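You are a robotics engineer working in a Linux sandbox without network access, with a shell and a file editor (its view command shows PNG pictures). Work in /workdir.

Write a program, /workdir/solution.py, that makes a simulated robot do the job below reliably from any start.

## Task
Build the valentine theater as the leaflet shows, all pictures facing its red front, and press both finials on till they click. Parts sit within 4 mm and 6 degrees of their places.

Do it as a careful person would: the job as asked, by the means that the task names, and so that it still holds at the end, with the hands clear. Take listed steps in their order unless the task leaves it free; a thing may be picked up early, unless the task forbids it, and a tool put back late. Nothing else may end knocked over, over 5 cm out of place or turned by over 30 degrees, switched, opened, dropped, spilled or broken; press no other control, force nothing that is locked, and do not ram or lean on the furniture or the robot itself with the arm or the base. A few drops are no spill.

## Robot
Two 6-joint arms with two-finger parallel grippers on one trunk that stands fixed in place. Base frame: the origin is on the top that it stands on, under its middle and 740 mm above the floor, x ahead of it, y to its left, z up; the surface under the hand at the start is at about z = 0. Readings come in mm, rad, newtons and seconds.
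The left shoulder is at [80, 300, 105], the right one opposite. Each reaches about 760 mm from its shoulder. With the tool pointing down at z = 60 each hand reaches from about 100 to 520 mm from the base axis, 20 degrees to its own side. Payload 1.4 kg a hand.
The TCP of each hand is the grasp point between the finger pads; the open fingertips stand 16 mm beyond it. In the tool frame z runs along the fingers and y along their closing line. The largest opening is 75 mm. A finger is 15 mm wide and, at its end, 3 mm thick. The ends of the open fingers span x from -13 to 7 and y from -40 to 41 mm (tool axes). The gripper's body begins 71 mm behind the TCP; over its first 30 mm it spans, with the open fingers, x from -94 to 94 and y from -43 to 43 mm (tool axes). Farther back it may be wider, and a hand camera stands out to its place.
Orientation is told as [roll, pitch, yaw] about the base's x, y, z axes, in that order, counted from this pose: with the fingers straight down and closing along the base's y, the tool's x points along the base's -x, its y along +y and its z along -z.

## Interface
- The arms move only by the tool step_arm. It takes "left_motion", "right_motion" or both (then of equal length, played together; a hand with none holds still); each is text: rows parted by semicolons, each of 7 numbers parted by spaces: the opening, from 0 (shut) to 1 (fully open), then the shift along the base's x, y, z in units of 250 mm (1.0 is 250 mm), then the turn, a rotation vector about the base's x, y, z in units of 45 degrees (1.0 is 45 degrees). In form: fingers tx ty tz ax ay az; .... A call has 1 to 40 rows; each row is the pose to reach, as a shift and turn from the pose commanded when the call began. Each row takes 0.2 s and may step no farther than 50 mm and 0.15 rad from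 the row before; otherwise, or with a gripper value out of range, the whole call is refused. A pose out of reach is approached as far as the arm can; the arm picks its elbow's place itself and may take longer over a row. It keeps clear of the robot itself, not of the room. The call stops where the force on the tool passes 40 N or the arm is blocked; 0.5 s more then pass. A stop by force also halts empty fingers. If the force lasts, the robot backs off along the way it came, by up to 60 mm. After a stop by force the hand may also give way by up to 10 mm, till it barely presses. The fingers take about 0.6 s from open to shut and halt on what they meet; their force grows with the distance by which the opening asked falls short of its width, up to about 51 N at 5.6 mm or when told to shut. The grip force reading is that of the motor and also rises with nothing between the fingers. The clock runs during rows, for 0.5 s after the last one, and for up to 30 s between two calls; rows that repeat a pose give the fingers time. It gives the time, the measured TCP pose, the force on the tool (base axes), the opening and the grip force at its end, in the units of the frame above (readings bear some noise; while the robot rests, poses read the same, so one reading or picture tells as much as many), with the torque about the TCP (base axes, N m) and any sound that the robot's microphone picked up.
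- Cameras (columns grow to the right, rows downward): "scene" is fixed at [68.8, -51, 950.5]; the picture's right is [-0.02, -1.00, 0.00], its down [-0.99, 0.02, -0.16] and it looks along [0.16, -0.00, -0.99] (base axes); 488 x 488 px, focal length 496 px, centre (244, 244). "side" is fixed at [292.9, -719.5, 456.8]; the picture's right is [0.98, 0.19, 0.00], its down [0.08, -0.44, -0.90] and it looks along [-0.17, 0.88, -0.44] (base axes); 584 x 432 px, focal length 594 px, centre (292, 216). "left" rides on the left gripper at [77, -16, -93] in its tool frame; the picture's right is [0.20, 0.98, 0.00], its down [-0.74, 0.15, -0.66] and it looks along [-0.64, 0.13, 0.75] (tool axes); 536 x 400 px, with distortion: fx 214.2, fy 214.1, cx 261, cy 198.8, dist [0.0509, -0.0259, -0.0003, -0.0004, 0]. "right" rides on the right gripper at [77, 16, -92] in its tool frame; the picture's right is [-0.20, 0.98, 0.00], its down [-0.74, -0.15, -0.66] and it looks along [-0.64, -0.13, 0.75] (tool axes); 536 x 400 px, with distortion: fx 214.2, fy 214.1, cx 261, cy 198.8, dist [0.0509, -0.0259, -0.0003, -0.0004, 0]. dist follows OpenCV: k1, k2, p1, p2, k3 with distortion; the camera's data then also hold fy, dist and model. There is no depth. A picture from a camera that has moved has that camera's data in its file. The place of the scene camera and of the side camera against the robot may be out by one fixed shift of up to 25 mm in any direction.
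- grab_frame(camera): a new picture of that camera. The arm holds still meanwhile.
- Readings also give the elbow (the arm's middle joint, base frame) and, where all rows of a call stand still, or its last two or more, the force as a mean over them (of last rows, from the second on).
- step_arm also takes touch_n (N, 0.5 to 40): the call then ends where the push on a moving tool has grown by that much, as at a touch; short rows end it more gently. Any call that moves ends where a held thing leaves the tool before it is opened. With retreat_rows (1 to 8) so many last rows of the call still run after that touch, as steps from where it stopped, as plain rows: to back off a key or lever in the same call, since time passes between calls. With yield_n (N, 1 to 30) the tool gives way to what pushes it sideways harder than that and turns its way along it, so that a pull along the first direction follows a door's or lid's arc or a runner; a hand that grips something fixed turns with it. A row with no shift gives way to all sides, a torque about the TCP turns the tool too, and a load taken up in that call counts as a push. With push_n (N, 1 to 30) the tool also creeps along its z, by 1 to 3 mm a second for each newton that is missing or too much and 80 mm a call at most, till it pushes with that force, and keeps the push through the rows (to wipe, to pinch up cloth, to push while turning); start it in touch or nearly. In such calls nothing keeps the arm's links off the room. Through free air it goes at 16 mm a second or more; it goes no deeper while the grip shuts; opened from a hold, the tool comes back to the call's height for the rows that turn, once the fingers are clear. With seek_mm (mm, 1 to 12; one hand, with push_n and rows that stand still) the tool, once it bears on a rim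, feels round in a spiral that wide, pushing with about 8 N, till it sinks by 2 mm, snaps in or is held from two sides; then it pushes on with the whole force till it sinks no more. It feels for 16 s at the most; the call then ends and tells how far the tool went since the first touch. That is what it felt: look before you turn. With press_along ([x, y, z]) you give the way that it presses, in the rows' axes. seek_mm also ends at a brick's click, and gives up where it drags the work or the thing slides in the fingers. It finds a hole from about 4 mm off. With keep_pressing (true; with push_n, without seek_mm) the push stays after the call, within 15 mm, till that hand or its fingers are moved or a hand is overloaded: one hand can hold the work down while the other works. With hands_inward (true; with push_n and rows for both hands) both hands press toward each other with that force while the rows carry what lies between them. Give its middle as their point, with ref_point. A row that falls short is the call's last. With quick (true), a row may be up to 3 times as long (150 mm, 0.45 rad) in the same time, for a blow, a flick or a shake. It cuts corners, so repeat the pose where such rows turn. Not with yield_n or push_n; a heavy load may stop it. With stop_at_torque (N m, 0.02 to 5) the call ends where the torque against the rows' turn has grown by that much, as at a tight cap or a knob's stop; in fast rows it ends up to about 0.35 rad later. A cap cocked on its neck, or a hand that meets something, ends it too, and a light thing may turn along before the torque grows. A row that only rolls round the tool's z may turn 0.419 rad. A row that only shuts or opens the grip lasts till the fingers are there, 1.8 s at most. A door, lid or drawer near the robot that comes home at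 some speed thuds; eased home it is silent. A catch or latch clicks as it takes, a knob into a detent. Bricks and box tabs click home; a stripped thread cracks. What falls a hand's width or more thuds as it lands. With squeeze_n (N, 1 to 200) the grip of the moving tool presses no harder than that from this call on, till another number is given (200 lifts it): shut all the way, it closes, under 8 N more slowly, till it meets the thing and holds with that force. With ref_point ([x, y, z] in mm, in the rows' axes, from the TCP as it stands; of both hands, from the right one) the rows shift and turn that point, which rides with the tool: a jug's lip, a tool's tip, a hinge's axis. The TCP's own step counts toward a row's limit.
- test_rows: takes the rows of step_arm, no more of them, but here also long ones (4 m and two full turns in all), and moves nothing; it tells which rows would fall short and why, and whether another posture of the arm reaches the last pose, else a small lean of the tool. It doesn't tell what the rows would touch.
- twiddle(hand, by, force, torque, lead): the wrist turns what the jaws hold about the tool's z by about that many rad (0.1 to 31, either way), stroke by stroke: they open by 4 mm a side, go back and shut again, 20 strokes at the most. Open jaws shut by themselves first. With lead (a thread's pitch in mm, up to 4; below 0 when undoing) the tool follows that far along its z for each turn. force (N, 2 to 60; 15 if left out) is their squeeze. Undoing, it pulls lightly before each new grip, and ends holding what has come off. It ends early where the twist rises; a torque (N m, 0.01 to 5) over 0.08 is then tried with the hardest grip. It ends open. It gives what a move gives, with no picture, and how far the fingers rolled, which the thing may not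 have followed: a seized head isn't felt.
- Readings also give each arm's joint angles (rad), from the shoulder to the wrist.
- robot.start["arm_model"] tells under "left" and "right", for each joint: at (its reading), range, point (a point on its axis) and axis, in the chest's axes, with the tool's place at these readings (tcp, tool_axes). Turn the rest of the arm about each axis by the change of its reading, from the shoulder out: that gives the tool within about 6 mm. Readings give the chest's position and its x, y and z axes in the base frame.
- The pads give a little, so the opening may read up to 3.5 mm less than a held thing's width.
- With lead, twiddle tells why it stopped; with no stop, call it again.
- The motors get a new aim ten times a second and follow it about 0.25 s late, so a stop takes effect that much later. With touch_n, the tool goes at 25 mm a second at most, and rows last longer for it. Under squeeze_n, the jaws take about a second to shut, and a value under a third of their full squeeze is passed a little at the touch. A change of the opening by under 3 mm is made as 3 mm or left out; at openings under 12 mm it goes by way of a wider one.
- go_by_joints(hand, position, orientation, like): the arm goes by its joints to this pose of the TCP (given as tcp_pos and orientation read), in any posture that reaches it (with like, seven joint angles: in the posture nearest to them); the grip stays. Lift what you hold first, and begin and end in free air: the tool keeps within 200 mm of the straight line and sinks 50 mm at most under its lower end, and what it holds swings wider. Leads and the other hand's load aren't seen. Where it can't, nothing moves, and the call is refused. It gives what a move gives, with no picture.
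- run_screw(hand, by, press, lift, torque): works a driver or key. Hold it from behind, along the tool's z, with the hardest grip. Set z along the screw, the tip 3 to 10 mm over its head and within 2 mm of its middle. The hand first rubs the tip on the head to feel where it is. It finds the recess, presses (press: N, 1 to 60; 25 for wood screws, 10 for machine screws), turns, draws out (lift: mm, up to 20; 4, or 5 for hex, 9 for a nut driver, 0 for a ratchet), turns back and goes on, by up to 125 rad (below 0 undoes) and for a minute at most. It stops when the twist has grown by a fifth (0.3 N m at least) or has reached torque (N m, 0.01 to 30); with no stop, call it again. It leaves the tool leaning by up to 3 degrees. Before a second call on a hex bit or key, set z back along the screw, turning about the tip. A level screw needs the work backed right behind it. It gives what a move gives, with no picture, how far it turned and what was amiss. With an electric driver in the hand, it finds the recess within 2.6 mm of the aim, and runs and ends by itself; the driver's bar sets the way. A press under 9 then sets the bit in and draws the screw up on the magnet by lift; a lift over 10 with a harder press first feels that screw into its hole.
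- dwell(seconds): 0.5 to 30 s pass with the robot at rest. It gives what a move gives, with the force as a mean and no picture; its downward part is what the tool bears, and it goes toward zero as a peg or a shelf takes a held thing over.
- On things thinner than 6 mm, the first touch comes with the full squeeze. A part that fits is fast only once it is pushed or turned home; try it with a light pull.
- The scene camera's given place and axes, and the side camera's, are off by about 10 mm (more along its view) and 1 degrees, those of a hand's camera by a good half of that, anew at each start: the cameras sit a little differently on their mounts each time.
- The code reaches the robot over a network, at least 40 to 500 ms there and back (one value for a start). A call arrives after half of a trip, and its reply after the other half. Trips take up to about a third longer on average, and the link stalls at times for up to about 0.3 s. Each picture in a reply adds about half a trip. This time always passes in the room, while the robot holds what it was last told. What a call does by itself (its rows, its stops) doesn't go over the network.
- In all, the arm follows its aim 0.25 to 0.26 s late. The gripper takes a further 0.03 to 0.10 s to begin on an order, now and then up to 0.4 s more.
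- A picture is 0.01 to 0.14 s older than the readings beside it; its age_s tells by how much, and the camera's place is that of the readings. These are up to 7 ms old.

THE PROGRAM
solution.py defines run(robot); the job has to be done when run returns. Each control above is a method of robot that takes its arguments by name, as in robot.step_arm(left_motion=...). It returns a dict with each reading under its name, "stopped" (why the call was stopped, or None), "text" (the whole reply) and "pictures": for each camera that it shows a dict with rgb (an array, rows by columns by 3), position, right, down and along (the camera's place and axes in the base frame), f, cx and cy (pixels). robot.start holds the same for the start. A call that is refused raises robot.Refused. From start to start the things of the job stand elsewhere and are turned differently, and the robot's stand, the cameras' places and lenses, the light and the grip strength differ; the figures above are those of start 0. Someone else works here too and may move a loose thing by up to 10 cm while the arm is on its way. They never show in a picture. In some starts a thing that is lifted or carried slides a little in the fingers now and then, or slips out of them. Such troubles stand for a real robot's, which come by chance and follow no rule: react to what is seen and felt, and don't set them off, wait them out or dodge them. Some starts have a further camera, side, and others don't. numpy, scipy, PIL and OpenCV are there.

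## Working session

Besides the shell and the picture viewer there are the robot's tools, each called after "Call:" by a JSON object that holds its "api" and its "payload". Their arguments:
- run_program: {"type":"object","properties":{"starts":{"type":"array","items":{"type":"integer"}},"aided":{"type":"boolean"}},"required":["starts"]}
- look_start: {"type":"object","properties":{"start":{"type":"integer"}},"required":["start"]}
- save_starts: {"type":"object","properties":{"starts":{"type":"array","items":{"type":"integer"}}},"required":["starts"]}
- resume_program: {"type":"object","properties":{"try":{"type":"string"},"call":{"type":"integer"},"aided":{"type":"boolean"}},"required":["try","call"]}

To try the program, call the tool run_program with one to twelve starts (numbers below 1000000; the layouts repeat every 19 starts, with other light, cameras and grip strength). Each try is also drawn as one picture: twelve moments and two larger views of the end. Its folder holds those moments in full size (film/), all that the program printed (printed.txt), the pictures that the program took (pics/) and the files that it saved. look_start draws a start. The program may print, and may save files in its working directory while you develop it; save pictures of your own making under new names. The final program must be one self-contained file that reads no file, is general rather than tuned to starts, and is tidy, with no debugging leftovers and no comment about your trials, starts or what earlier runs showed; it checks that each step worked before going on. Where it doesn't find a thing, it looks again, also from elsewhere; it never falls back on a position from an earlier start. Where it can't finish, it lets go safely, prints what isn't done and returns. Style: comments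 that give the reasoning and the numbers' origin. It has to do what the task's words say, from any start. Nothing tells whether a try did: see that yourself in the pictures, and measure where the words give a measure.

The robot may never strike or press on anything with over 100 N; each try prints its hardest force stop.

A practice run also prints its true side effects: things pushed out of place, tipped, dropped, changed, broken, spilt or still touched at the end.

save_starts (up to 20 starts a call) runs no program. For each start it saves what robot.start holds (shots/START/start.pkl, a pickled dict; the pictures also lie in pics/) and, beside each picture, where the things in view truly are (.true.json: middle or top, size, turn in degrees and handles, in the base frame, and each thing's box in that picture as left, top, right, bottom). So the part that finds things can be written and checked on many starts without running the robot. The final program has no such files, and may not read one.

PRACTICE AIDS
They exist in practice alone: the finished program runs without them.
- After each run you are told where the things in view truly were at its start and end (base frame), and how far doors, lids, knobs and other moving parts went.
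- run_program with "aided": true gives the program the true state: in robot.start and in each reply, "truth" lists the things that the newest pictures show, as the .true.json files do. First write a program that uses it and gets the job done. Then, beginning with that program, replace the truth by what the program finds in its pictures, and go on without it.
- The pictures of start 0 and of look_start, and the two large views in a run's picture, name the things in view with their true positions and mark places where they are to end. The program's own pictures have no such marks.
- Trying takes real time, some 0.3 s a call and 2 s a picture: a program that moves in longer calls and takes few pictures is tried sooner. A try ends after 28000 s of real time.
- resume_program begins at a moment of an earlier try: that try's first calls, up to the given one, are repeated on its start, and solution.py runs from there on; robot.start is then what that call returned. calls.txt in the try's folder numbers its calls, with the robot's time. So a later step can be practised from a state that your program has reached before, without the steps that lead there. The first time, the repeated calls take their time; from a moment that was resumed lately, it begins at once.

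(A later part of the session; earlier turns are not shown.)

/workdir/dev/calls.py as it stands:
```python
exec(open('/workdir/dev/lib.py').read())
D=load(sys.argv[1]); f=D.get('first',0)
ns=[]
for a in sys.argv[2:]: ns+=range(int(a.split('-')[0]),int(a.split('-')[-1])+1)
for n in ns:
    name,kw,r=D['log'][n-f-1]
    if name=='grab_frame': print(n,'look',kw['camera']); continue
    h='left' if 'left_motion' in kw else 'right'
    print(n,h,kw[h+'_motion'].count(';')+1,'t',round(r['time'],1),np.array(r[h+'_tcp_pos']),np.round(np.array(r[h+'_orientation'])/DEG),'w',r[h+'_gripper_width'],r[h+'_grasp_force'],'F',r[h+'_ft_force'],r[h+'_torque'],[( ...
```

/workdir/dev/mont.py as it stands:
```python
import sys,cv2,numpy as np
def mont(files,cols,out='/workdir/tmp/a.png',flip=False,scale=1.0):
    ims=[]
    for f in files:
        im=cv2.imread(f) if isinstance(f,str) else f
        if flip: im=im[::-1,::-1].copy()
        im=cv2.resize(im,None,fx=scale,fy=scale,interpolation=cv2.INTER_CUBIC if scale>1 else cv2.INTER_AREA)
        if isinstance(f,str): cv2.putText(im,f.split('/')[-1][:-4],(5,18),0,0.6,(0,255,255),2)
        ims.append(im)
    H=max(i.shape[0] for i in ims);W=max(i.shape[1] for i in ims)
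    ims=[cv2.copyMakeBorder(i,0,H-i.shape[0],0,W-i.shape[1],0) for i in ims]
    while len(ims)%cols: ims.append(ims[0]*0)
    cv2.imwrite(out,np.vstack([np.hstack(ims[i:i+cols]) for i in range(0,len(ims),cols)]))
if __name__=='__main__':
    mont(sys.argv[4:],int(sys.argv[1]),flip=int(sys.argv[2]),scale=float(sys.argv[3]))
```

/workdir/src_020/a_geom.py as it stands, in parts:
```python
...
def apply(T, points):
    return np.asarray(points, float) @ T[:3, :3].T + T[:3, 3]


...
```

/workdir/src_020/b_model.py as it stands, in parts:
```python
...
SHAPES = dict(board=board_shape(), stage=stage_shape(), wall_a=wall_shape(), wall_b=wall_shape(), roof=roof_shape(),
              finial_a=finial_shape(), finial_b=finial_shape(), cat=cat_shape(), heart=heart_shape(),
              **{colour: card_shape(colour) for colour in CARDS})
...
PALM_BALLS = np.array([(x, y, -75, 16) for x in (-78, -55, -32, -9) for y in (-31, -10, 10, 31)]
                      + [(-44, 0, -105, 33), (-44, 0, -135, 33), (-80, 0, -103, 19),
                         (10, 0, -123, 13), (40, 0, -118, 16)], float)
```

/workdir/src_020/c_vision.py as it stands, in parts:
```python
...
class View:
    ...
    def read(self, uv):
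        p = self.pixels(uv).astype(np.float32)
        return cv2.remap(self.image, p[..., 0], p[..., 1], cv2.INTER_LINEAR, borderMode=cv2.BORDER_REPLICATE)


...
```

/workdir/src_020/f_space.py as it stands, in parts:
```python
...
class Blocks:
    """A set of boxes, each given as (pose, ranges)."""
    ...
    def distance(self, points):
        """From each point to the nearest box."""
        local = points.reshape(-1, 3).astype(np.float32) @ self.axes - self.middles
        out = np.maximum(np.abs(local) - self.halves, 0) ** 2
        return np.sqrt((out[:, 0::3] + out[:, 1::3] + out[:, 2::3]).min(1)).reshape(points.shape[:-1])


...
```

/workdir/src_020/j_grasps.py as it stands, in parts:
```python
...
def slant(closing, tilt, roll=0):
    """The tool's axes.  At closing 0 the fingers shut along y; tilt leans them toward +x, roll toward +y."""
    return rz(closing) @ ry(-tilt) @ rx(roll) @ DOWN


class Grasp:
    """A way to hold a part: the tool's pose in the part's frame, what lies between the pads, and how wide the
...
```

```bash
cd /workdir && cat src/b_model.py src/i_eyes.py
```

```text
# ---------------------------------------------------------------- the kit and the hand
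# Sizes were measured by fitting these shapes to many close views.  Colours need only be about right: they
# tell which way an edge's contrast goes.

COLOURS = dict(table=(158, 147, 130), room=(165, 158, 143), paper=(210, 201, 180), black=(80, 77, 73),
               board=(196, 172, 132), holder=(178, 155, 118), stage=(200, 160, 114), slot=(122, 94, 70),
               red=(172, 77, 78), hole=(85, 58, 54), wall=(248, 229, 196), hearts=(227, 199, 186),
               groove=(95, 86, 75), peg=(215, 160, 100), gold=(165, 127, 65), heart=(227, 193, 112),
               rim=(200, 188, 170), back=(175, 150, 122), pink=(235, 188, 180), yellow=(215, 188, 105),
               curtain=(155, 72, 74), blue=(150, 190, 212), green=(112, 143, 108),
               cat=(218, 202, 185), cut=(160, 148, 132), dress=(172, 80, 90))


class Solid:
    """The convex hull of some points.  Without a colour it only hides what is behind it.  Of a smooth one
    just the outline shows.  xp='red' paints the face that looks along +x, yn='red' the one along -y."""

    def __init__(self, points, colour, smooth=False, edges=True, **faces):
        self.points = np.array(points, float)
        hull = ConvexHull(self.points)
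        _, first, face = np.unique(np.round(hull.equations, 4) + 0.0, axis=0, return_index=True, return_inverse=True)
        self.normals, self.offsets = hull.equations[first, :3], hull.equations[first, 3]
        self.smooth, self.painted = smooth, colour is not None
        self.colours = np.tile(np.array(COLOURS[colour or 'black'], float), (len(first), 1))
        for (axis, sign), paint in faces.items():
            self.colours[self.normals[:, 'xyz'.index(axis)] * (1 if sign == 'p' else -1) > 0.9] = COLOURS[paint]
        face = face.ravel()
        found = [(*np.delete(corners, k), face[i], face[j]) for i, corners in enumerate(hull.simplices)
                 for k, j in enumerate(hull.neighbors[i]) if face[i] < face[j]]
        self.edges = np.array(found if edges and self.painted else [], int).reshape(-1, 4)  # 2 points, 2 faces


def box(xs, ys, zs, colour, **more):
    return Solid([(x, y, z) for x in xs for y in ys for z in zs], colour, **more)


def lathe(profile, colour, x=0, y=0, sides=16):
    """An upright round solid from (radius, height) pairs."""
    turns = np.arange(sides) * 2 * math.pi / sides
    points = [(x + r * math.cos(a), y + r * math.sin(a), z) for r, z in profile for a in turns]
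    return Solid(points, colour, smooth=True)


def cutout(outline, colour, xs=(-1.5, 1.5), **more):
    """A convex piece of sheet, or of the print on it, from its (y, z) outline."""
    return Solid([(x, y, z) for y, z in outline for x in xs], colour, **more)


class Shape:
    """What a thing looks like (solids), and the boxes (x, y and z ranges) that the arms keep clear of."""

    def __init__(self, solids, *boxes):
        self.solids = solids
        self.boxes = np.array(boxes, float).reshape(-1, 3, 2)

    def cloud(self):
        """Points throughout the boxes, at most 16 mm apart."""
        grids = [np.meshgrid(*[np.linspace(a, b, 2 + int((b - a) / 16)) for a, b in ranges]) for ranges in self.boxes]
        return np.concatenate([np.stack(g, -1).reshape(-1, 3) for g in grids])


BOARD_TOP, SLOT_FLOOR, STAGE_TOP, WALL_TOP, ROOF_TOP = 6.0, 12.0, 26.0, 134.3, 138.8
MIDDLE, WALL_Y, PEG_Y, GROOVE_STEP = 10.1, 63.5, 66.1, 22.0  # of the built theater
BALL_Z = 24.4  # the middle of a finial's ball
RACK = dict(pink=-25, yellow=13, curtain=51, blue=89, green=127)  # x of the cards' holders, which are at y = -195
CARDS = ('blue', 'yellow', 'green', 'pink', 'curtain')  # the leaflet's steps 3 to 7, from the back to the front


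def stage_shape():
    # The top edges are rounded, so the slots' rims show 0.8 mm under the top.
    z, y0, y1, x0, x1 = (SLOT_FLOOR, 25.2), 56.64, 70.36, -51.9, 72.1
    return Shape([box((-86, 82), (-82, 82), (BOARD_TOP, SLOT_FLOOR), 'stage'),
                  box((-72, x1), (-y1, y1), (BOARD_TOP, SLOT_FLOOR + 0.05), 'slot', edges=False),
                  box((x0, x1), (-y0, y0), z, 'stage', yp='slot', yn='slot'),
                  box((x1, 82), (-y1, y1), z, 'stage', xn='slot'),
                  box((x0, 82), (y1, 82), z, 'stage', yn='slot'),
                  box((x0, 82), (-82, -y1), z, 'stage', yp='slot'),
                  box((-86, x0), (-18.5, 82), z, 'red', yn='hole', xp='hole'),
                  box((-86, x0), (-82, -41.5), z, 'red', yp='hole', xp='hole'),
                  box((-86, -71.85), (-41.5, -18.5), z, 'red', xp='hole'),
                  box((-68.3, x0), (-41.5, -18.5), z, 'red', xn='hole')],
                 ((-86, 82), (-82, 82), (BOARD_TOP, STAGE_TOP)))


def board_shape():
    solids = [box((-160, 160), (-300, 300), (0, BOARD_TOP), 'board')]
    for s in (-1, 1):
        solids += [box((37, 107), (y + 7.8 * s, y + 15.6 * s), (BOARD_TOP, 16.7), 'holder') for y in (150, 230)]
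        solids += [box((x + 2.1 * s, x + 8.1 * s), (y - 11, y + 11), (BOARD_TOP, 18.1), 'holder')
                   for x in RACK.values() for y in (-240, -150)]
        solids += [box((-100 + 2.1 * s, -100 + 8.1 * s), (y - 14, y + 14), (BOARD_TOP, 16), 'holder', edges=False)
                   for y in (-188, -262)]
    holders = [((37, 107), (y - 16, y + 16), (0, 17)) for y in (150, 230)]
    holders += [((-108, -92), (y - 14, y + 14), (0, 16)) for y in (-188, -262)]
    holders += [((x - 8, x + 8), (y - 11, y + 11), (0, 18)) for x in RACK.values() for y in (-240, -150)]
    return Shape(solids, ((-160, 160), (-300, 300), (0, BOARD_TOP)), *holders)


def wall_shape():
    cuts = [-61.9] + [k * GROOVE_STEP + s * 1.68 for k in range(-2, 3) for s in (-1, 1)] + [61.9]
    ribs = [box(cuts[2 * k:2 * k + 2], (-6.44, -0.8), (15, 122.3), 'wall',
                xn='groove' if k > 0 else 'wall', xp='groove' if k < 5 else 'wall') for k in range(6)]
    return Shape(ribs + [box((-61.9, 61.9), (-0.8, 6.72), (0, 122.3), 'wall', yp='hearts', yn='groove'),
                         box((-61.9, 61.9), (-6.44, -0.8), (0, 15), 'wall', zp='groove'),
                         lathe([(3.55, 122.3), (3.55, 136.5), (2.8, 138.8), (1.2, 140)], 'peg', y=2.6)],
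                 ((-62, 62), (-6.5, 6.5), (0, 122)), ((-3.5, 3.5), (-1, 6), (122, 140)))


def roof_shape():
    z = (4.45, 20)
    return Shape([box((-65.9, 65.9), (-80.2, 80.2), (0, 4.45), 'red'),
                  box((-8.9, 8.9), (10.3, 30.1), z, 'red', yn='hole'),
                  box((-8.9, 8.9), (-30.1, -10.3), z, 'red', yp='hole'),
                  box((1.9, 8.9), (-10.3, 10.3), z, 'red', xn='hole'),
                  box((-8.9, -1.9), (-10.3, 10.3), z, 'red', xp='hole'),
                  box((-1.9, 1.9), (-10.3, 10.3), (4.45, 4.6), 'hole', edges=False)]
                 + [lathe([(4.36, 3), (4.36, 4.47)], 'slot', y=y) for y in (-66.2, 66.2)],
                 ((-66, 66), (-80, 80), (0, 4.5)), ((-9, 9), (-30, 30), (4.5, 20.5)))


def card_shape(colour):
    return Shape([box((-1.5, 1.5), (-62, 62), (0, 108.1), 'rim', xn=colour, xp='back')],
                 ((-1.5, 1.5), (-62, 62), (0, 108)))


def finial_shape():
    ball = [(9.95 * math.sin(a), BALL_Z - 9.95 * math.cos(a)) for a in np.radians(np.arange(30, 180, 20))]
    return Shape([lathe(ball, 'gold'), lathe([(8, 0), (8, 13), (5.3, 17)], 'gold')],
                 ((-7, 7), (-7, 7), (0, 15)), ((-9.5, 9.5), (-9.5, 9.5), (15, 34)))


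def cat_shape():
    def mirrored(*half):
        return [(s * y, z) for y, z in half for s in (-1, 1)]

    sheet = (mirrored((11, 0), (11, 18.9)), mirrored((4.9, 18.9), (4.9, 29)), mirrored((7, 29), (10, 32), (9.2, 45)),
             mirrored((9.2, 45), (11.4, 49.5), (8.3, 58)), mirrored((7.4, 58), (7.4, 67)),
             [(9.6, 66.5), (9, 71.5), (2, 74.5), (-6, 74), (-11.2, 70), (-9.5, 67)],
             [(-8, 29), (-12, 30), (-13.3, 36), (-9, 38)])
    printed = ((mirrored((6.5, 30.2), (8.9, 33), (8, 45)), 'dress'),
               (mirrored((8, 45), (10.1, 49.3), (7.3, 56.5), (4.5, 58)), 'dress'),
               (mirrored((5.9, 40.7), (5.9, 50.2)), 'cat'), (mirrored((1.3, 50.2), (4.2, 58.1)), 'cat'),
               ([(8.3, 67.8), (7, 71.5), (1, 73.2), (-5.5, 72.6), (-9.7, 70), (-9, 68.8)], 'dress'))
    return Shape([cutout(piece, 'cut', xn='cat', xp='back') for piece in sheet]
                 + [cutout(piece, colour, (-1.52 - 0.01 * k, -1.5)) for k, (piece, colour) in enumerate(printed)],
                 ((-1.5, 1.5), (-11.4, 11.4), (0, 75)))


def heart_shape():
    arc = np.radians(np.linspace(-43, 150, 10))
    lobe = [(11.7 + 13.1 * math.cos(a), 45.2 + 13.1 * math.sin(a)) for a in arc] + [(0, 14)]
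    return Shape([cutout([(-10, 0), (10, 0), (10, 25), (-10, 25)], 'heart')]
                 + [cutout([(s * y, z) for y, z in lobe], 'heart') for s in (-1, 1)],
                 ((-1.5, 1.5), (-10, 10), (0, 26)), ((-1.5, 1.5), (-25, 25), (26, 58.5)))


SHAPES = dict(board=board_shape(), stage=stage_shape(), wall_a=wall_shape(), wall_b=wall_shape(), roof=roof_shape(),
              finial_a=finial_shape(), finial_b=finial_shape(), cat=cat_shape(), heart=heart_shape(),
              **{colour: card_shape(colour) for colour in CARDS})
# The table, the room's wall behind the leaflet, and the cloth to the left of the board.
SHAPES['room'] = Shape([box((-450, 420), (-700, 700), (-20, 0), 'table', edges=False)],
                       ((-900, 900), (-900, 900), (-50, 0)), ((400, 450), (-900, 900), (0, 900)),
                       ((-140, 160), (335, 540), (0, 55)), ((330, 375), (-215, 215), (0, 265)))
# The leaflet, in a frame whose x runs up its slope.
SHAPES['leaflet'] = Shape([box((0, 325), (-210, 210), (-3, 0), 'paper', edges=False)],
                          ((0, 327), (-220, 220), (-40, 2)))
LEAFLET = pose(ry(-54.2), (168, 0, 0))

PADS = np.array([0, 0, 5.0])  # the middle between the pads, in the tool frame
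# A finger's cross-sections in the tool frame: z, then its x range, then its y range outward from the pad.
FINGER = np.array([(13.6, -6, 6.5, -0.2, 2.3), (-13.7, -28, 7.1, 0.5, 6.8), (-32, -43.7, 7.2, 1.4, 14.4),
                   (-53.4, -90, 7.3, 2.3, 23.2)])


def finger_solids(side):
    return [Solid([(x, side * y, z) for z, *ranges in FINGER[k:k + 2] for x in ranges[:2] for y in ranges[2:]], 'black')
            for k in range(3)] + [box((-95, 8), (side * 2, side * 26), (-72, -52), None)]


def finger_cloud():
    """Points on the finger that lies on the tool's +y side."""
    points = []
    for z in (15.5, 9, 2, -5, -13, -22, -32, -42, -52, -62):
        back, front, inner, outer = (np.interp(-z, -FINGER[:, 0], FINGER[:, k]) for k in range(1, 5))
        points += [(x, y, z) for x in np.linspace(back, front, 2 + int((front - back) / 14)) for y in (inner, outer)]
    return np.array(points)


FINGERS = {side: finger_solids(side) for side in (-1, 1)}
FINGER_CLOUD = finger_cloud()
PALM = [box((-94, 8), (-47, 47), (-90, -59), None), box((-88, -12), (-31, 31), (-200, -90), None)]
STALK = [Solid([(x + a, y + b, z + c) for x, y, z, r in ((-15, 0, -127, 6), (82, 0, -112, 28))
                for a in (-r, r) for b in (-r, r) for c in (-r, r)], None)]
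# Balls (x, y, z, radius) round the rails, the motor and the camera's stalk.
PALM_BALLS = np.array([(x, y, -75, 16) for x in (-78, -55, -32, -9) for y in (-31, -10, 10, 31)]
                      + [(-44, 0, -105, 33), (-44, 0, -135, 33), (-80, 0, -103, 19),
                         (10, 0, -123, 13), (40, 0, -118, 16)], float)



class Eyes:
    """Chooses where to look from, and looks."""

    def __init__(self, hands):
        self.hands, self.belief = hands, hands.belief

    def look(self, *cameras):
        return [self.hands.view(camera) for camera in cameras]

    def follow(self, views, *moves):
        """Learns from views in which things may have moved.  A move is their names, its likely size (about the
        pads, for a held part) and, if the first of them may be somewhere else altogether, its pose there.
        One fit keeps all near where it was, and one for each move reaches that wide.  Edges mislead where they
        are few, so a wide fit has to be clearly better.  Gives the fit of each thing."""
        belief, trials = self.belief, []
        for names, doubt in {names[0]: (names, doubt) for names, doubt, *_ in reversed(moves)}.values():
            belief.loosen(names, 0.05 ** 2 * doubt)
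        for names, doubt, *elsewhere in moves:
            wide = copy.deepcopy(belief)
            wide.value.update(zip(names, elsewhere))
            wide.loosen(names, doubt)
            trials.append((names, wide))
        near = best = belief.see(views, moves[0][0])
        lead = 6  # in well-met edge points; a wrong fit has a merit of about 0.25
        for names, wide in trials:
            fits = wide.see(views, names)
            gain = sum((fits[name][0] - 0.29) * fits[name][1] - (near[name][0] - 0.25) * near[name][1]
                       for name in names)
            if gain > lead:
                say('WIDE', names[0], round(gain), np.round(near[names[0]], 2), np.round(fits[names[0]], 2), tw(gap(wide.pose(names[0]), belief.pose(names[0]))))
                lead, best, belief.value, belief.cov = gain, fits, wide.value, wide.cov
        self.fits = best  #dev
        return best

    def vantages(self, hand, target, distances, margin, count, more=(), lowest=0):
        """Tool poses from which the hand's camera has the target before it, clear of the fingers, each at the
        first of these distances at which there is room."""
        belief, rng, found = self.belief, self.belief.rng, []
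        space, eye = self.hands.space(hand, more=more), belief.value[hand + ' camera'][:3, 3]
        x, y = (target - belief.value[hand + ' base'][:3, 3])[:2]
        for _ in range(600):
            R = rz(math.atan2(y, x) / DEG + rng.normal(0, 40)) @ ry(rng.uniform(-80, 15)) @ rx(rng.normal(0, 15)) @ DOWN
            sight = R @ (rng.uniform(-0.8, -0.15), rng.normal(0, 0.3), 1)
            for distance in distances:
                T = pose(R, target - sight / norm(sight) * distance - R @ eye)
                free, clear = space.rating([T])
                if free > 0.12 and clear > margin and apply(T, eye)[2] > lowest:
                    found.append(T)
                    break
            if len(found) == count:
                break
        return found

    def watch(self, hand, target, moves, rows, more=(), lowest=0):
        """Takes the hand to where its camera adds most to what the other hand's tells about rows(belief), if
        things have made these moves.  It keeps clear of the boxes in more, and its camera above lowest.  Where
        there is no such place, it stays."""
        def looked(trial, camera):
            """The covariance that a look would leave.  Faint edges count little: the light may wipe them out."""
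            E, J = trial.edges(self.hands.lenses[camera], [name for names, _ in moves for name in names])
            weight = 0.6 * E.weight * np.minimum(E.contrast / 0.6, 1) ** 2
            return np.linalg.solve(np.eye(len(trial.cov)) + trial.cov @ (J.T * weight) @ J, trial.cov)

        def doubt(T):
            trial = copy.deepcopy(moved)
            trial.read_arm(hand, trial.angles_for(hand, T), trial.opening[hand])
            return np.trace(rows(trial) @ looked(trial, hand) @ rows(trial).T)

        moved = copy.deepcopy(self.belief)
        for move in moves:
            moved.loosen(*move)
        moved.cov = looked(moved, OTHER[hand])
        places = self.vantages(hand, np.array(target, float), range(120, 330, 25), 22, 40, more, lowest)
        place = next((T for T in sorted(places, key=doubt)[:6] if self.hands.way(hand, T)), None)
        say('watch', len(places), None if place is None else (round(doubt(place), 2), apply(place, self.belief.value[hand + ' camera'][:3, 3])))
        if place is not None:
            self.hands.travel(hand, place)

    def rise(self, hand):
        """From the start, where the fingers may hang between the walls, straight up; the arm gets no higher
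        than 170 mm unless it also tilts the tool."""
        hands, start = self.hands, self.hands.reading[hand]
        aims = [pose(ry(-np.interp(z, (150, 170, 300), (0, 10, 45))) @ start[:3, :3], (*start[:2, 3], z))
                for z in np.linspace(start[2, 3], 300, 16)[1:]]
        hands.play(hand, aims)

    def calibrate(self, hand):
        """Learns the camera's mount from the fingers' outlines, and the arm's errors from views of the kit."""
        belief, fingers, good = self.belief, [f'{hand} finger {side}' for side in (-1, 1)], 0
        for _ in range(9):
            # Until a first view has fitted, the arm's place is unsure by some 20 mm, so it keeps far off.
            target = np.array((0, SIDE[hand] * (0, -70, 90, -20)[good], 30.0))
            places = self.vantages(hand, target, (210, 260, 310) if good else (280, 320, 360), 30 if good else 60, 12)
            steep = [T for T in places if T[2, 2] < -0.85] or places
            places = places if good > 1 else steep  # with the fingers before the light board
            places.sort(key=lambda T: -norm(belief.angles_for(hand, T) - belief.angles[hand]) * (good > 0))
            place = next((T for T in places if self.hands.way(hand, T)), None)
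            if place is None:
                continue
            self.hands.grip[hand] = (OPEN, 25, 50, OPEN)[good]
            self.hands.travel(hand, place, margin=25 if good else 50)
            view, before = self.hands.view(hand), (belief.value, belief.cov.copy())
            met = belief.see([view], names=fingers)[view.name][0], belief.see([view])[view.name][0]
            if min(met) > 0.42:
                good += 1
            else:
                belief.value, belief.cov = before
            if good == 4:
                return
        if good < 2:
            raise Trouble(f"the {hand} hand's camera doesn't make out the kit")
```

```bash
cd /workdir && cat dev/sd.sh; echo; bash dev/sd.sh 020_start81 455 520 | cut -c1-220 | head -60; python3 dev/calls.py 020_start81 478-490 | cut -c1-260
```

```text
#!/bin/bash
# sd.sh run a b : said lines between calls, shortened
awk -v a=$2 -v b=$3 '{n=substr($1,2)+0; if(n>=a&&n<=b) print}' /workdir/runs/$1/said.txt | sed -E 's/\(([-0-9.]+), ([-0-9.]+), ([-0-9.]+)\)/\1:\3/g; s/  +/ /g' | cut -c1-${W:-190}

[455] width 17.5 56.8 [-1.0, -0.4, -0.8] [-0.23 -0.69 0.38 0.15 0.11 0.11]
[457] lifted 14 [ 0.53 213. ] [-0.07 0.17 -0.55 0.08 -0.16 0.12] 17.5
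[457] bring 1.02 0
[459] watch 40 (np.float64(0.24), array([ -1.5 , -206.87, 232.12]))
[462] WIDE roof 103 [ 0.23 386. ] [ 0.55 370. ] [ 0.04 -1.38 -3.45 -2.93 -0.06 -0.17]
[462] WIDE roof 103 [ 0.23 386. ] [ 0.55 370. ] [-0. 0.01 0. 0.01 -0.01 -0. ]
[462] WIDE roof 103 [ 0.23 386. ] [ 0.55 372. ] [-0.02 0. 0.01 0. -0. 0.01]
[462] check [ 0.55 372. ] moved [ 0.01 -0. 3.92 -0.05 -3.71 0.16] since taken [-0.06 0.17 3.36]
[462] mark roof over
[466] check [ 0.58 378. ] moved [ 0.04 0.04 -0. -0.03 -0.05 -0.01] since taken [-0.01 0.21 3.36]
[466] hover [ 0. 0. -0.] off [-0.64 0.17 -0.06 0.16 0.01 -0.1 ]
[475] feel False [18.2:-1.1, 16.8:-0.9, 16.3:-1.1, 15.1:-0.3, 13.8:0.2, 11.9:0.7] max 0.7 [-0.17 -0.01 11.89 0.14 0.2 -0.35]
[482] feel True [9.8:-0.3, 6.2:0.5, 3.4:-0.5, 2.1:0.6, 2.1:0.1, 0.8:2.1, 0.4:8.0] max 8.0 [ 1.13 -0.16 0.45 -0.02 -0.19 -0.26]
[485] STOP left hand out of reach, approached as far as the arm can row 9 (row 9: joint 4 at its end (1 is at the shoulder); short by 6.0 mm and 0.0 rad)
[485] trouble the left hand was stopped: out of reach
[488] mark roof
[488] PLAN roof right hd90 t46 at0:20 0 False None 3.4
[490] approach roof [ 0.52 162. ] [-0.05 0.07 0.19 -0.09 -0.01 0.01]
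[494] approach roof [ 0.46 212. ] [ 0.05 -0.07 0.12 0. -0.01 -0.05]
[494] spot? roof right camera stays -0.01 shown 0.22 best -0.03 False
[494] spot roof right camera -0.03 [-46.53 158.46 6. ] -9 
[494] trouble the roof is not where it was seen
[496] spot roof scene camera 0.23 [58.04 32.46 6. ] 0 
[496] spot roof scene camera 0.24 [58.67 32.86 6. ] 0 
[496] mark roof
[498] spot roof left camera 0.0 [-240.24 315.32 0.2 ] -12 
[500] spot roof left camera -0.0 [79.47 32.46 6. ] -75 
[503] spot roof right camera 0.0 [35.7 54.86 6. ] 54 
[506] spot roof left camera 0.0 [-242.93 325.44 0. ] 0 
[508] spot roof left camera 0.0 [-192.53 322.81 3.65] -39 
[509] trouble the roof is nowhere in sight
[510] spot roof scene camera 0.23 [58.04 32.46 6. ] 0 
[510] spot roof scene camera 0.24 [58.67 32.86 6. ] 0 
[510] mark roof
[512] spot roof left camera 0.0 [-201.73 353.21 2.15] -30 
[514] spot roof left camera 0.0 [-242.93 298.18 0. ] 0 
[517] spot roof right camera 0.0 [53.87 81.09 6. ] -48 
[520] spot roof left camera 0.0 [-204.36 57.04 2.79] 0 
478 left 1 t 884.0 [355.2 148.5 163.1] [ -5. -22. -85.] w 17.1 57.2 F [0.9, -0.3, -0.5] [0.0, 0.0, -0.01] [] 
479 left 1 t 884.9 [355.5 148.7 161.8] [ -5. -22. -85.] w 17.1 56.6 F [0.9, -0.2, 0.6] [0.04, 0.0, -0.02] [] 
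480 left 1 t 885.9 [355.5 148.7 161.8] [ -5. -22. -85.] w 17.1 57.2 F [0.1, 0.8, 0.1] [-0.01, -0.01, 0.02] [] 
481 left 1 t 886.9 [355.8 149.  160.5] [ -4. -22. -85.] w 17.1 56.2 F [1.1, -0.6, 2.1] [0.05, 0.19, -0.02] [] 
482 left 1 t 887.8 [355.7 148.8 160.1] [ -4. -22. -85.] w 17.1 56.6 F [1.7, -0.2, 8.0] [0.02, 0.15, -0.01] [] 
483 left 1 t 888.8 [355.6 148.7 160.4] [ -4. -22. -85.] w 17.1 56.0 F [-1.2, 0.1, -1.3] [-0.03, -0.01, -0.05] [] 
484 left 3 t 890.3 [355.4 148.5 160.2] [ -4. -22. -85.] w 42.2 0.1 F [0.5, 0.0, 0.6] [-0.01, 0.0, -0.01] [] 
485 left 9 t 892.9 [355.6 155.7 197.3] [ -4. -22. -85.] w 42.2 0.1 F [-1.4, 1.2, -0.8] [-0.02, 0.01, -0.01] [('left hand out of reach, approached as far as the arm can', 'row 9 (row 9: joint 4 at its end (1 is at the shoulder); short by 6.0 mm and 0.0 rad)')] 
486 left 29 t 899.5 [283.4 471.8 281. ] [ -1. -39.  41.] w 42.2 0.2 F [0.2, 0.7, 1.2] [0.01, 0.01, 0.0] [] 
487 right 27 t 905.6 [ 294.8 -470.7  285.1] [  2. -41. -38.] w 14.8 0.2 F [0.7, -0.4, 1.8] [0.01, 0.01, 0.03] [] 
488 look scene
489 right 33 t 914.7 [357.8 130.4 185.6] [  3. -46.  88.] w 42.2 0.0 F [-1.0, -0.4, -0.8] [-0.03, -0.01, -0.01] [] 
490 look right
```

```bash
cd /workdir && bash dev/sd.sh 020_start88 40 90 | cut -c1-220 | head -60; python3 dev/calls.py 020_start88 58-72 | cut -c1-260; ls runs/020_start88 runs/020_start88/film
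```

```text
[41] check [ 0.72 375. ] moved [ 0.13 -0.07 0.12 0.04 0.04 -0.03] since taken [0.66 0.68 0.89]
[41] hover [-0. 0. 0.] off [ 0.07 0.1 -0.33 -0.01 0.01 -0.16]
[48] feel True [5.5:-1.1, 4.9:-0.9, 2.6:-0.2, 0.8:-1.5, 0.0:-0.8, -0.4:-0.2, -1.0:4.0] max 4.0 [-0.2 -0.13 -1.03 -0.19 -0.07 0.02]
[51] mark left
[53] left wall_a [ 0.7 379. ] [0.09 0.04 0.12 0.03 0. 0.17]
[56] mark wall_a
[56] PLAN wall_a right hd180 t30 at0:98 0 False None 3.16
[58] approach wall_a [ 0.4 115. ] [ 0.03 0.08 0.06 0.09 -0.05 0.04]
[63] approach wall_a [ 0.36 125. ] [ 0.04 0.04 0.06 0.04 -0.03 0.04]
[65] width 12.5 52.5 [-1.1, -1.0, 0.0] [ 0.35 0.22 0.26 -0.19 0.2 -0.02]
[67] lifted 10 [ 0.38 125. ] [ 0.55 -0.37 0.89 0.15 -0.13 0.04] 12.5
[67] bring 2 0
[68] STOP stopped stopped in row 17 (right hand): the held thing left the tool; the commanded pose is now the measured one
[68] trouble a part slipped out of the right hand
[68] mark dropped
[73] recover [ 0.06 171. ] [33.24 16.83 30.01] [ 0.2 -0.28 -1.59 0.77 0.54 0. ]
58 look right
59 right 1 t 152.4 [474.7   5.2 143.8] [ -1. -33.  79.] w 34.3 0.0 F [-2.5, -1.3, -1.1] [0.01, 0.02, -0.03] [] 
60 right 1 t 153.2 [473.7   4.6 140.9] [ -0. -33.  78.] w 34.3 0.0 F [1.7, 0.7, 0.9] [-0.01, 0.03, 0.03] [] 
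61 right 3 t 154.4 [473.6   3.6 128.9] [ -1. -33.  79.] w 34.3 0.0 F [2.3, 1.0, 0.4] [0.01, 0.06, 0.01] [] 
62 right 1 t 155.1 [473.8   3.9 128.4] [ -1. -33.  79.] w 34.3 0.0 F [0.7, 0.3, 0.6] [-0.01, 0.03, -0.03] [] 
63 look right
64 right 3 t 157.5 [474.8   3.2 116.7] [ -1. -33.  79.] w 34.3 0.1 F [1.9, 1.6, 1.1] [0.02, -0.01, 0.03] [] 
65 right 3 t 158.9 [474.2   3.3 117.8] [ -1. -33.  79.] w 12.5 52.5 F [-1.1, -1.0, 0.0] [0.02, 0.01, 0.02] [] 
66 right 4 t 160.3 [473.5   3.  141.3] [ -1. -33.  78.] w 12.5 53.1 F [2.7, 0.5, -0.5] [0.0, 0.0, 0.01] [] 
67 look right
68 right 29 t 166.6 [383.9  58.  191.9] [  7. -26.   5.] w 0.0 38.6 F [-1.3, -0.5, -0.6] [-0.02, -0.01, 0.03] [('stopped in row 17 (right hand)', 'the held thing left the tool; the commanded pose is now the measured one')] stopped in row 17 (right hand): the h
69 right 3 t 168.0 [383.6  58.2 192.1] [  7. -26.   5.] w 34.0 0.0 F [0.0, -0.4, -0.4] [0.0, -0.03, -0.01] [] 
70 right 3 t 169.2 [388.1  63.  212.2] [ 10. -28.   4.] w 34.0 0.2 F [-0.7, -1.1, -1.3] [0.1, -0.1, -0.03] [] 
71 look left
72 look right
runs/020_start88:
calls.txt
film
film.png
log.pkl
pics
printed.txt
said.txt
solution.py

runs/020_start88/film:
00_0s.png
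01_17s.png
02_32s.png
03_56s.png
04_71s.png
05_77s.png
06_94s.png
07_109s.png
08_124s.png
09_151s.png
10_168s.png
11_178s.png
```

View /workdir/runs/020_start88/film.png

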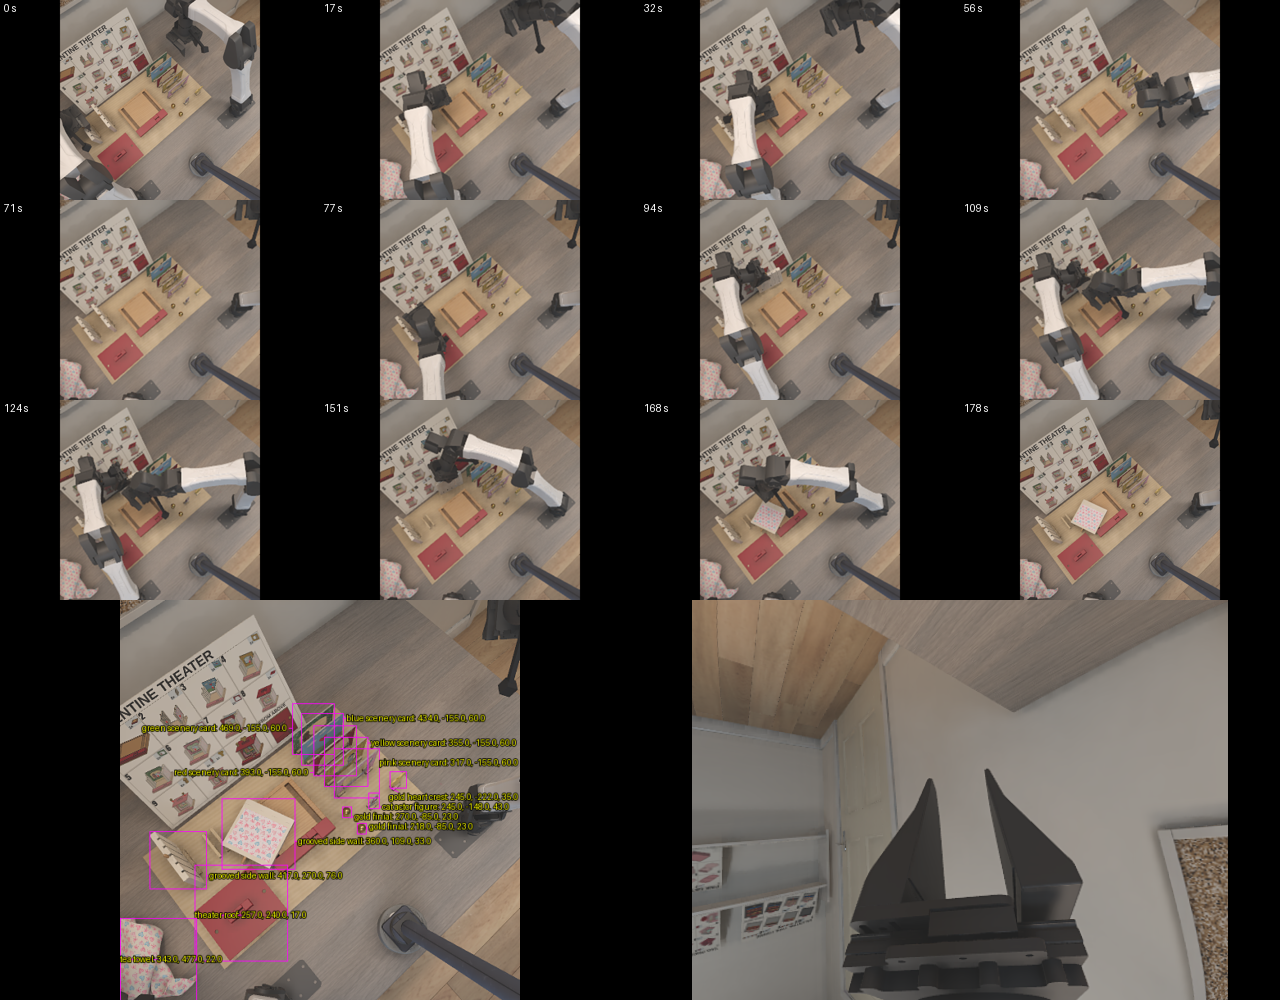

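```bash
cd /workdir && cat runs/020_start88/printed.txt | tail; grep -l "left the tool\|slipped out" runs/*/said.txt; for r in $(grep -l "slipped out" runs/*/said.txt); do echo $r; grep -B6 -A6 "slipped out" $r | cut -c1-200; done; cat dev/slides.py
```

```text
[68] STOP stopped stopped in row 17 (right hand): the held thing left the tool; the commanded pose is now the measured one
Setback: a part slipped out of the right hand.
Not in place: wall_a, wall_b, blue, yellow, green, pink, curtain, roof, finial_a, finial_b, cat, heart
runs/013_start36/said.txt
runs/018_start61/said.txt
runs/020_start80/said.txt
runs/020_start88/said.txt
runs/013_start36/said.txt
[2061] approach roof [  0.64 158.  ] [-0.11  0.09  0.    0.01 -0.01  0.02]
[2067] approach roof [  0.66 188.  ] [-0.05  0.08 -0.01  0.01 -0.01 -0.1 ]
[2070] width 17.3 54.5 [-1.0, -1.2, 1.0] [ 0.24  0.06  0.11 -0.07 -0.13  0.01]
[2072] lifted 10 [  0.56 214.  ] [ 1.08  0.04 -0.17  0.07 -0.16  0.34] 17.3
[2072] bring 2 0
[2073] STOP stopped stopped in row 6 (right hand): the held thing left the tool; the commanded pose is now the measured one
[2073] END the roof slipped out of the fingers
[2073] mark trouble
runs/020_start80/said.txt
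[457] approach roof [  0.7 214. ] [-0.04 -0.01 -0.01  0.    0.01  0.01]
[461] approach roof [  0.66 215.  ] [ 0.01 -0.03  0.01  0.   -0.    0.01]
[463] width 17.2 50.6 [-1.5, -1.4, 0.3] [ 0.3  -0.36 -0.17 -0.    0.16  0.17]
[465] lifted 26 [  0.54 200.  ] [-0.86 -0.17 -0.73 -0.05 -0.2   0.27] 17.2
[465] bring 1.81 0
[466] STOP stopped stopped in row 7 (right hand): the held thing left the tool; the commanded pose is now the measured one
[466] trouble a part slipped out of the right hand
[466] mark dropped
[470] WIDE roof 85 [  0.13 143.  ] [  0.77 140.  ] [19.58  1.58 -0.83  0.54 -0.41 -0.92]
[470] recover [  0.77 140.  ] [-106.13  207.26    6.48] [19.7   1.98 -0.53  0.14 -0.2  -1.19]
[473] mark roof
[473] PLAN roof left hd-90 t28 at(0, 0, 20) 0 False None 2.79
[475] WIDE roof 49 [  0.02 174.  ] [  0.34 172.  ] [-5.1  -7.78  0.2  -0.03  0.04  0.85]
runs/020_start88/said.txt
[58] approach wall_a [  0.4 115. ] [ 0.03  0.08  0.06  0.09 -0.05  0.04]
[63] approach wall_a [  0.36 125.  ] [ 0.04  0.04  0.06  0.04 -0.03  0.04]
[65] width 12.5 52.5 [-1.1, -1.0, 0.0] [ 0.35  0.22  0.26 -0.19  0.2  -0.02]
[67] lifted 10 [  0.38 125.  ] [ 0.55 -0.37  0.89  0.15 -0.13  0.04] 12.5
[67] bring 2 0
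[68] STOP stopped stopped in row 17 (right hand): the held thing left the tool; the commanded pose is now the measured one
[68] trouble a part slipped out of the right hand
[68] mark dropped
[73] recover [  0.06 171.  ] [33.24 16.83 30.01] [ 0.2  -0.28 -1.59  0.77  0.54  0.  ]
exec(open('/workdir/dev/lib.py').read())
KEY=dict(wall='wall',roof='roof',cat='cat',heart='heart',finial='finial',blue='blue',yellow='yellow',green='green',pink='pink',curtain='red scen')
MID=dict(wall=70,roof=10.3,cat=37.3,heart=29.2,finial=17.2)
for run in sys.argv[1:]:
    D=load(run); print('==',run)
    t={x['name']:x for x in D['start']['truth']['things']} if isinstance(D['start']['truth'],dict) else {x['name']:x for x in D['start']['truth']}
    B=inv(pose(rz(t['theater board']['yaw']+90),t['theater board']['centre'][:2]+[0]))
    last={}
    for i,s in enumerate(D['states']):
        nxt=D['states'][i+1] if i+1<len(D['states']) else None
        if not s['before']['holder'] or (nxt and nxt['n']==s['n']): continue
        b=Belief(); b.__dict__.update(copy.deepcopy(nxt['before'] if 0 else s['before']))
        first=[x for x in D['states'] if x['n']==s['n']][0]; b.value=dict(first['after'])
        if nxt and nxt['before']['holder']==s['before']['holder']: 
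            for p in b.holder: b.value[p]=nxt['before']['value'][p]
        part=list(b.holder)[0]; k=part.split('_')[0]
        tr=D['log'][s['n']-1][2].get('truth') or []
        tr=tr['things'] if isinstance(tr,dict) else tr
        c=apply(b.pose(part),(0,0,MID.get(k,54)))
        cand=[apply(B,x['centre']) for x in tr if KEY[k] in x['name']]
        if not cand: continue
        p=min(cand,key=lambda p:norm(p-c)); rel=p[2]-b.tool(b.holder[part])[2,3]
        key=(part,); 
        if last.get('part')!=part or s['n']-last['n']>60: last=dict(part=part,rel=rel,n=s['n'])
        if norm(p-c)>2.2 or abs(rel-last['rel'])>2: print(s['n'],part,'err',c-p,'slid since last %.1f'%(rel-last['rel']))
        last.update(rel=rel,n=s['n'])
```

```bash
cd /workdir && export OMP_NUM_THREADS=1; ls runs | tr '\n' ' '; for r in runs/01[5-9]_* runs/020_*; do echo -n "$(basename $r): "; awk '/PLAN/{p=$3} /since taken/{s=$0; sub(/.*since taken \[/,"",s); sub(/\].*/,"",s); n=split(s,a," "); d=sqrt(a[1]^2+a[2]^2+a[3]^2); if(d>m[p]) m[p]=d} END{for(k in m) if(m[k]>3) printf "%s %.0f, ", k, m[k]; print ""}' $r/said.txt; done
```

```text
002_start2 003_start16 004_start12 004_start13 004_start3 005_start2 005_start8 006_start3 007_start3 008_start3 009_start3 010_start3 011_start3 012_start0 012_start16 012_start2 012_start9 013_start20 013_start23 013_start24 013_start25 013_start26 013_start27 013_start29 013_start30 013_start31 013_start33 013_start34 013_start36 015_start14 015_start17 015_start18 015_start21 015_start23 015_start27 015_start33 015_start34 015_start36 015_start37 016_start21 016_start38 016_start39 016_start40 016_start41 016_start43 016_start44 016_start45 016_start47 016_start48 016_start50 016_start54 017_start39 017_start48 017_start55 017_start56 017_start57 017_start58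 017_start59 017_start60 017_start61 017_start62 017_start63 017_start64 018_start61 019_start55 019_start61 019_start65 019_start66 019_start67 019_start68 019_start69 019_start70 019_start71 019_start72 019_start73 019_start74 020_start72 020_start75 020_start76 020_start77 020_start78 020_start79 020_start80 020_start81 020_start82 020_start83 020_start87 020_start88 015_start14: green 5, 
015_start17: cat 3, 
015_start18: 
015_start21: 
015_start23: curtain 3, green 5, blue 6, 
015_start27: wall_a 10, roof 9, 
015_start33: wall_a 33, pink 6, green 3, 
015_start34: green 4, 
015_start36: cat 8, green 7, 
015_start37: cat 8, 
016_start21: cat 7, 
016_start38: green 4, 
016_start39: green 45, 
016_start40: cat 7, 
016_start41: wall_a 3, 
016_start43: pink 6, roof 7, blue 12, 
016_start44: 
016_start45: 
016_start47: wall_a 3, 
016_start48: roof 6, 
016_start50: wall_b 9, 
016_start54: roof 5, 
017_start39: 
017_start48: green 4, 
017_start55: green 5, 
017_start56: wall_a 3, pink 8, 
017_start57: cat 4, 
017_start58: wall_a 8, wall_b 21, cat 8, pink 8, 
017_start59: 
017_start60: wall_a 3, 
017_start61: pink 4, green 8, 
017_start62: wall_b 3, roof 10, 
017_start63: 
017_start64: wall_a 15, pink 7, green 7, 
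018_start61: 
019_start55: 
019_start61: wall_a 4, pink 6, blue 4, 
019_start65: 
019_start66: 
019_start67: wall_a 5, 
019_start68: wall_a 7, wall_b 4, 
019_start69: 
019_start70: wall_a 20, blue 13, 
019_start71: 
019_start72: 
019_start73: cat 4, 
019_start74: wall_b 4, blue 7, 
020_start72: curtain 6, green 4, 
020_start75: 
020_start76: wall_a 7, 
020_start77: wall_a 6, curtain 3, 
020_start78: 
020_start79: 
020_start80: wall_a 8, 
020_start81: wall_a 4, roof 3, 
020_start82: 
020_start83: finial_a 4, wall_b 6, 
020_start87: 
020_start88: 
```

```bash
cd /workdir && export OMP_NUM_THREADS=1; timeout 550 python3 dev/slides.py $(ls runs | grep -E '^(015|016|017|019|020)_') 2>&1 | awk '/^==/{r=$2; next} {v=$NF+0; if(v<-2.5) print r, $1, $2, v}'
```

```text
015_start14 69 wall_a -3.1
015_start14 290 green -5.5
015_start14 325 green -3.1
015_start17 127 wall_a -3.2
015_start23 371 green -7.3
015_start23 513 curtain -5.9
015_start27 65 wall_a -12.6
015_start27 126 wall_b -3
015_start27 461 roof -8.8
015_start27 700 cat -3.6
015_start33 393 pink -3.2
015_start34 75 wall_a -4.4
015_start36 64 wall_a -2.9
016_start39 69 wall_a -3.4
016_start39 445 green -5.1
016_start43 169 blue -3.2
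016_start43 450 roof -4.3
016_start44 739 cat -4.1
016_start47 68 wall_a -4.2
016_start47 76 wall_a -2.9
016_start50 121 wall_b -9.2
016_start54 232 yellow -2.7
016_start54 474 roof -7.1
017_start48 75 wall_a -5
017_start48 349 green -4
017_start55 231 yellow -2.8
017_start55 347 green -5.1
017_start56 356 pink -6
017_start58 68 wall_a -2.8
017_start58 72 wall_a -4.2
017_start58 347 pink -8.5
017_start58 416 curtain -3.5
017_start61 348 green -5.5
017_start61 412 green -2.6
017_start61 477 pink -3.9
017_start62 36 wall_a -3.2
017_start63 723 cat -4.1
017_start64 342 green -5.7
017_start64 468 pink -4.8
019_start55 286 green -3.3
019_start61 74 wall_a -2.6
019_start61 340 green -2.6
019_start65 710 cat -3.5
019_start66 78 wall_a -2.8
019_start67 75 wall_a -4.6
019_start68 72 wall_a -5.3
019_start68 471 curtain -2.7
019_start69 75 wall_a -4.9
019_start70 70 wall_a -23
019_start70 233 yellow -50.1
019_start74 69 wall_a -8.7
019_start74 205 blue -6.8
020_start72 295 green -5.2
020_start76 40 wall_a -4.9
020_start76 78 wall_a -6.7
020_start77 76 wall_a -4.7
020_start77 415 curtain -3.6
020_start80 36 wall_a -6.6
020_start81 79 wall_a -3.1
020_start81 462 roof -3.1
020_start82 73 wall_a -3.6
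020_start83 168 wall_b -4.1
020_start88 67 wall_a -4.8
```

```bash
cd /workdir && export OMP_NUM_THREADS=1; cat dev/t53.py; cat > dev/t59.py <<'E'
exec(open('/workdir/dev/lib.py').read())
B=Blocks([(np.eye(4),r) for r in SHAPES['wall_a'].boxes])
for z in (78,84,90,98):
    for x in (-20,0,20):
        row=[]
        for tilt in range(10,80,10):
            g=Grasp(slant(0,tilt),(x,0,z),13,34)
            balls=np.r_[PALM_BALLS,[(80,16,-110,27)],[(80,-16,-110,27)]]
            edge=np.array([(xx,0,-59) for xx in np.linspace(-94,8,40)]+[(8,0,zz) for zz in np.linspace(-59,-90,10)])
            row.append('%3.0f/%3.0f'%((B.distance(apply(g.T,balls[:,:3]))-balls[:,3]).min(),B.distance(apply(g.T,edge)).min()))
        print(z,x,row)
E
python3 dev/t59.py; grep -h "PLAN wall" runs/0{17,19,20}_*/said.txt | awk '{print $3,$4,$5,$6,$7,$8,$9,$10}' | sed -E 's/ (0|False).*//' | sort | uniq -c | sort -rn | head -40
```

```text
exec(open('/workdir/dev/lib.py').read())
def desc(g):
    z=g.T[:3,2]; return 'hd%d t%d y%d z%d s%d'%(round(math.atan2(-g.T[0,1],g.T[1,1])/DEG),round(math.acos(-z[2])/DEG),g.spot[0]+g.spot[1],g.spot[2],g.short)
for run in sys.argv[1:]:
    D=load(run); out=[]; seen=set()
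    for n,(label,_) in D['marks'].items():
        if label in CARDS+('wall_a','wall_b') and (label not in seen or label=='wall_a'):
            seen.add(label); job=job_at(D,n); P=Planner(job.belief,label,seat_of(job.belief,label)); t=time.time(); p=P.plan()
            out.append('%s %s %s %s%s %.0fs'%(label,p[0][0],desc(p[1]),P.note,' R' if p[2] is not None else '',time.time()-t))
    print(run,' | '.join(out),flush=True)
78 -20 ['  7/  6', ' 12/ 11', ' 14/  7', '  7/  3', '  4/  4', '  7/  6', ' 10/ 10']
78 0 ['  3/  2', '  7/  5', '  9/  7', '  7/  0', ' -1/  0', '-10/  0', ' -5/  0']
78 20 ['  6/  0', '  1/  0', ' -1/  0', '  5/  0', ' -1/  0', '-11/  0', '-12/  0']
84 -20 [' 13/ 12', ' 17/ 17', ' 20/ 13', ' 13/  8', '  9/  7', '  9/  9', ' 14/ 12']
84 0 ['  9/  8', ' 11/ 10', ' 15/ 13', ' 13/  6', '  5/  0', ' -5/  0', ' -5/  0']
84 20 [' 11/  6', '  7/  3', '  4/  4', '  8/  6', '  5/  0', ' -6/  0', '-12/  0']
90 -20 [' 19/ 18', ' 23/ 23', ' 26/ 19', ' 19/ 13', ' 14/ 11', ' 12/ 12', ' 15/ 14']
90 0 [' 15/ 14', ' 16/ 16', ' 21/ 19', ' 19/ 12', ' 11/  3', '  0/  0', ' -5/  0']
90 20 [' 17/ 12', ' 13/  9', ' 10/  9', ' 11/ 11', ' 11/  3', '  0/  0', '-11/  0']
98 -20 [' 27/ 26', ' 30/ 30', ' 34/ 27', ' 27/ 21', ' 21/ 16', ' 17/ 16', ' 17/ 16']
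98 0 [' 23/ 22', ' 24/ 23', ' 27/ 26', ' 27/ 20', ' 18/ 11', '  8/  1', ' -0/  0']
98 20 [' 24/ 20', ' 20/ 16', ' 17/ 16', ' 17/ 17', ' 18/ 11', '  8/  1', ' -4/  0']
     33 wall_b left hd0 t40 at(0,
     17 wall_a right hd180 t40 at(0,
     17 wall_a left hd0 t40 at(0,
      6 wall_a right hd180 t30 at(0,
      5 wall_a right hd0 t70 at(0,
      4 wall_a left hd0 t50 at(0,
      3 wall_a left hd180 t40 at(0,
      3 wall_a left hd0 t60 at(0,
      3 wall_a left hd0 t30 at(0,
      2 wall_b left hd0 t50 at(0,
      2 wall_a right hd180 t60 at(0,
      2 wall_a right hd0 t40 at(0,
      2 wall_a left hd180 t50 at(-20,
      2 wall_a left hd180 t10 at(0,
      1 wall_a right hd180 t60 at(-20,
      1 wall_a right hd0 t50 at(0,
      1 wall_a left hd180 t70 at(0,
      1 wall_a left hd180 t50 at(0,
      1 wall_a left hd180 t30 at(0,
      1 wall_a left hd0 t70 at(0,
```

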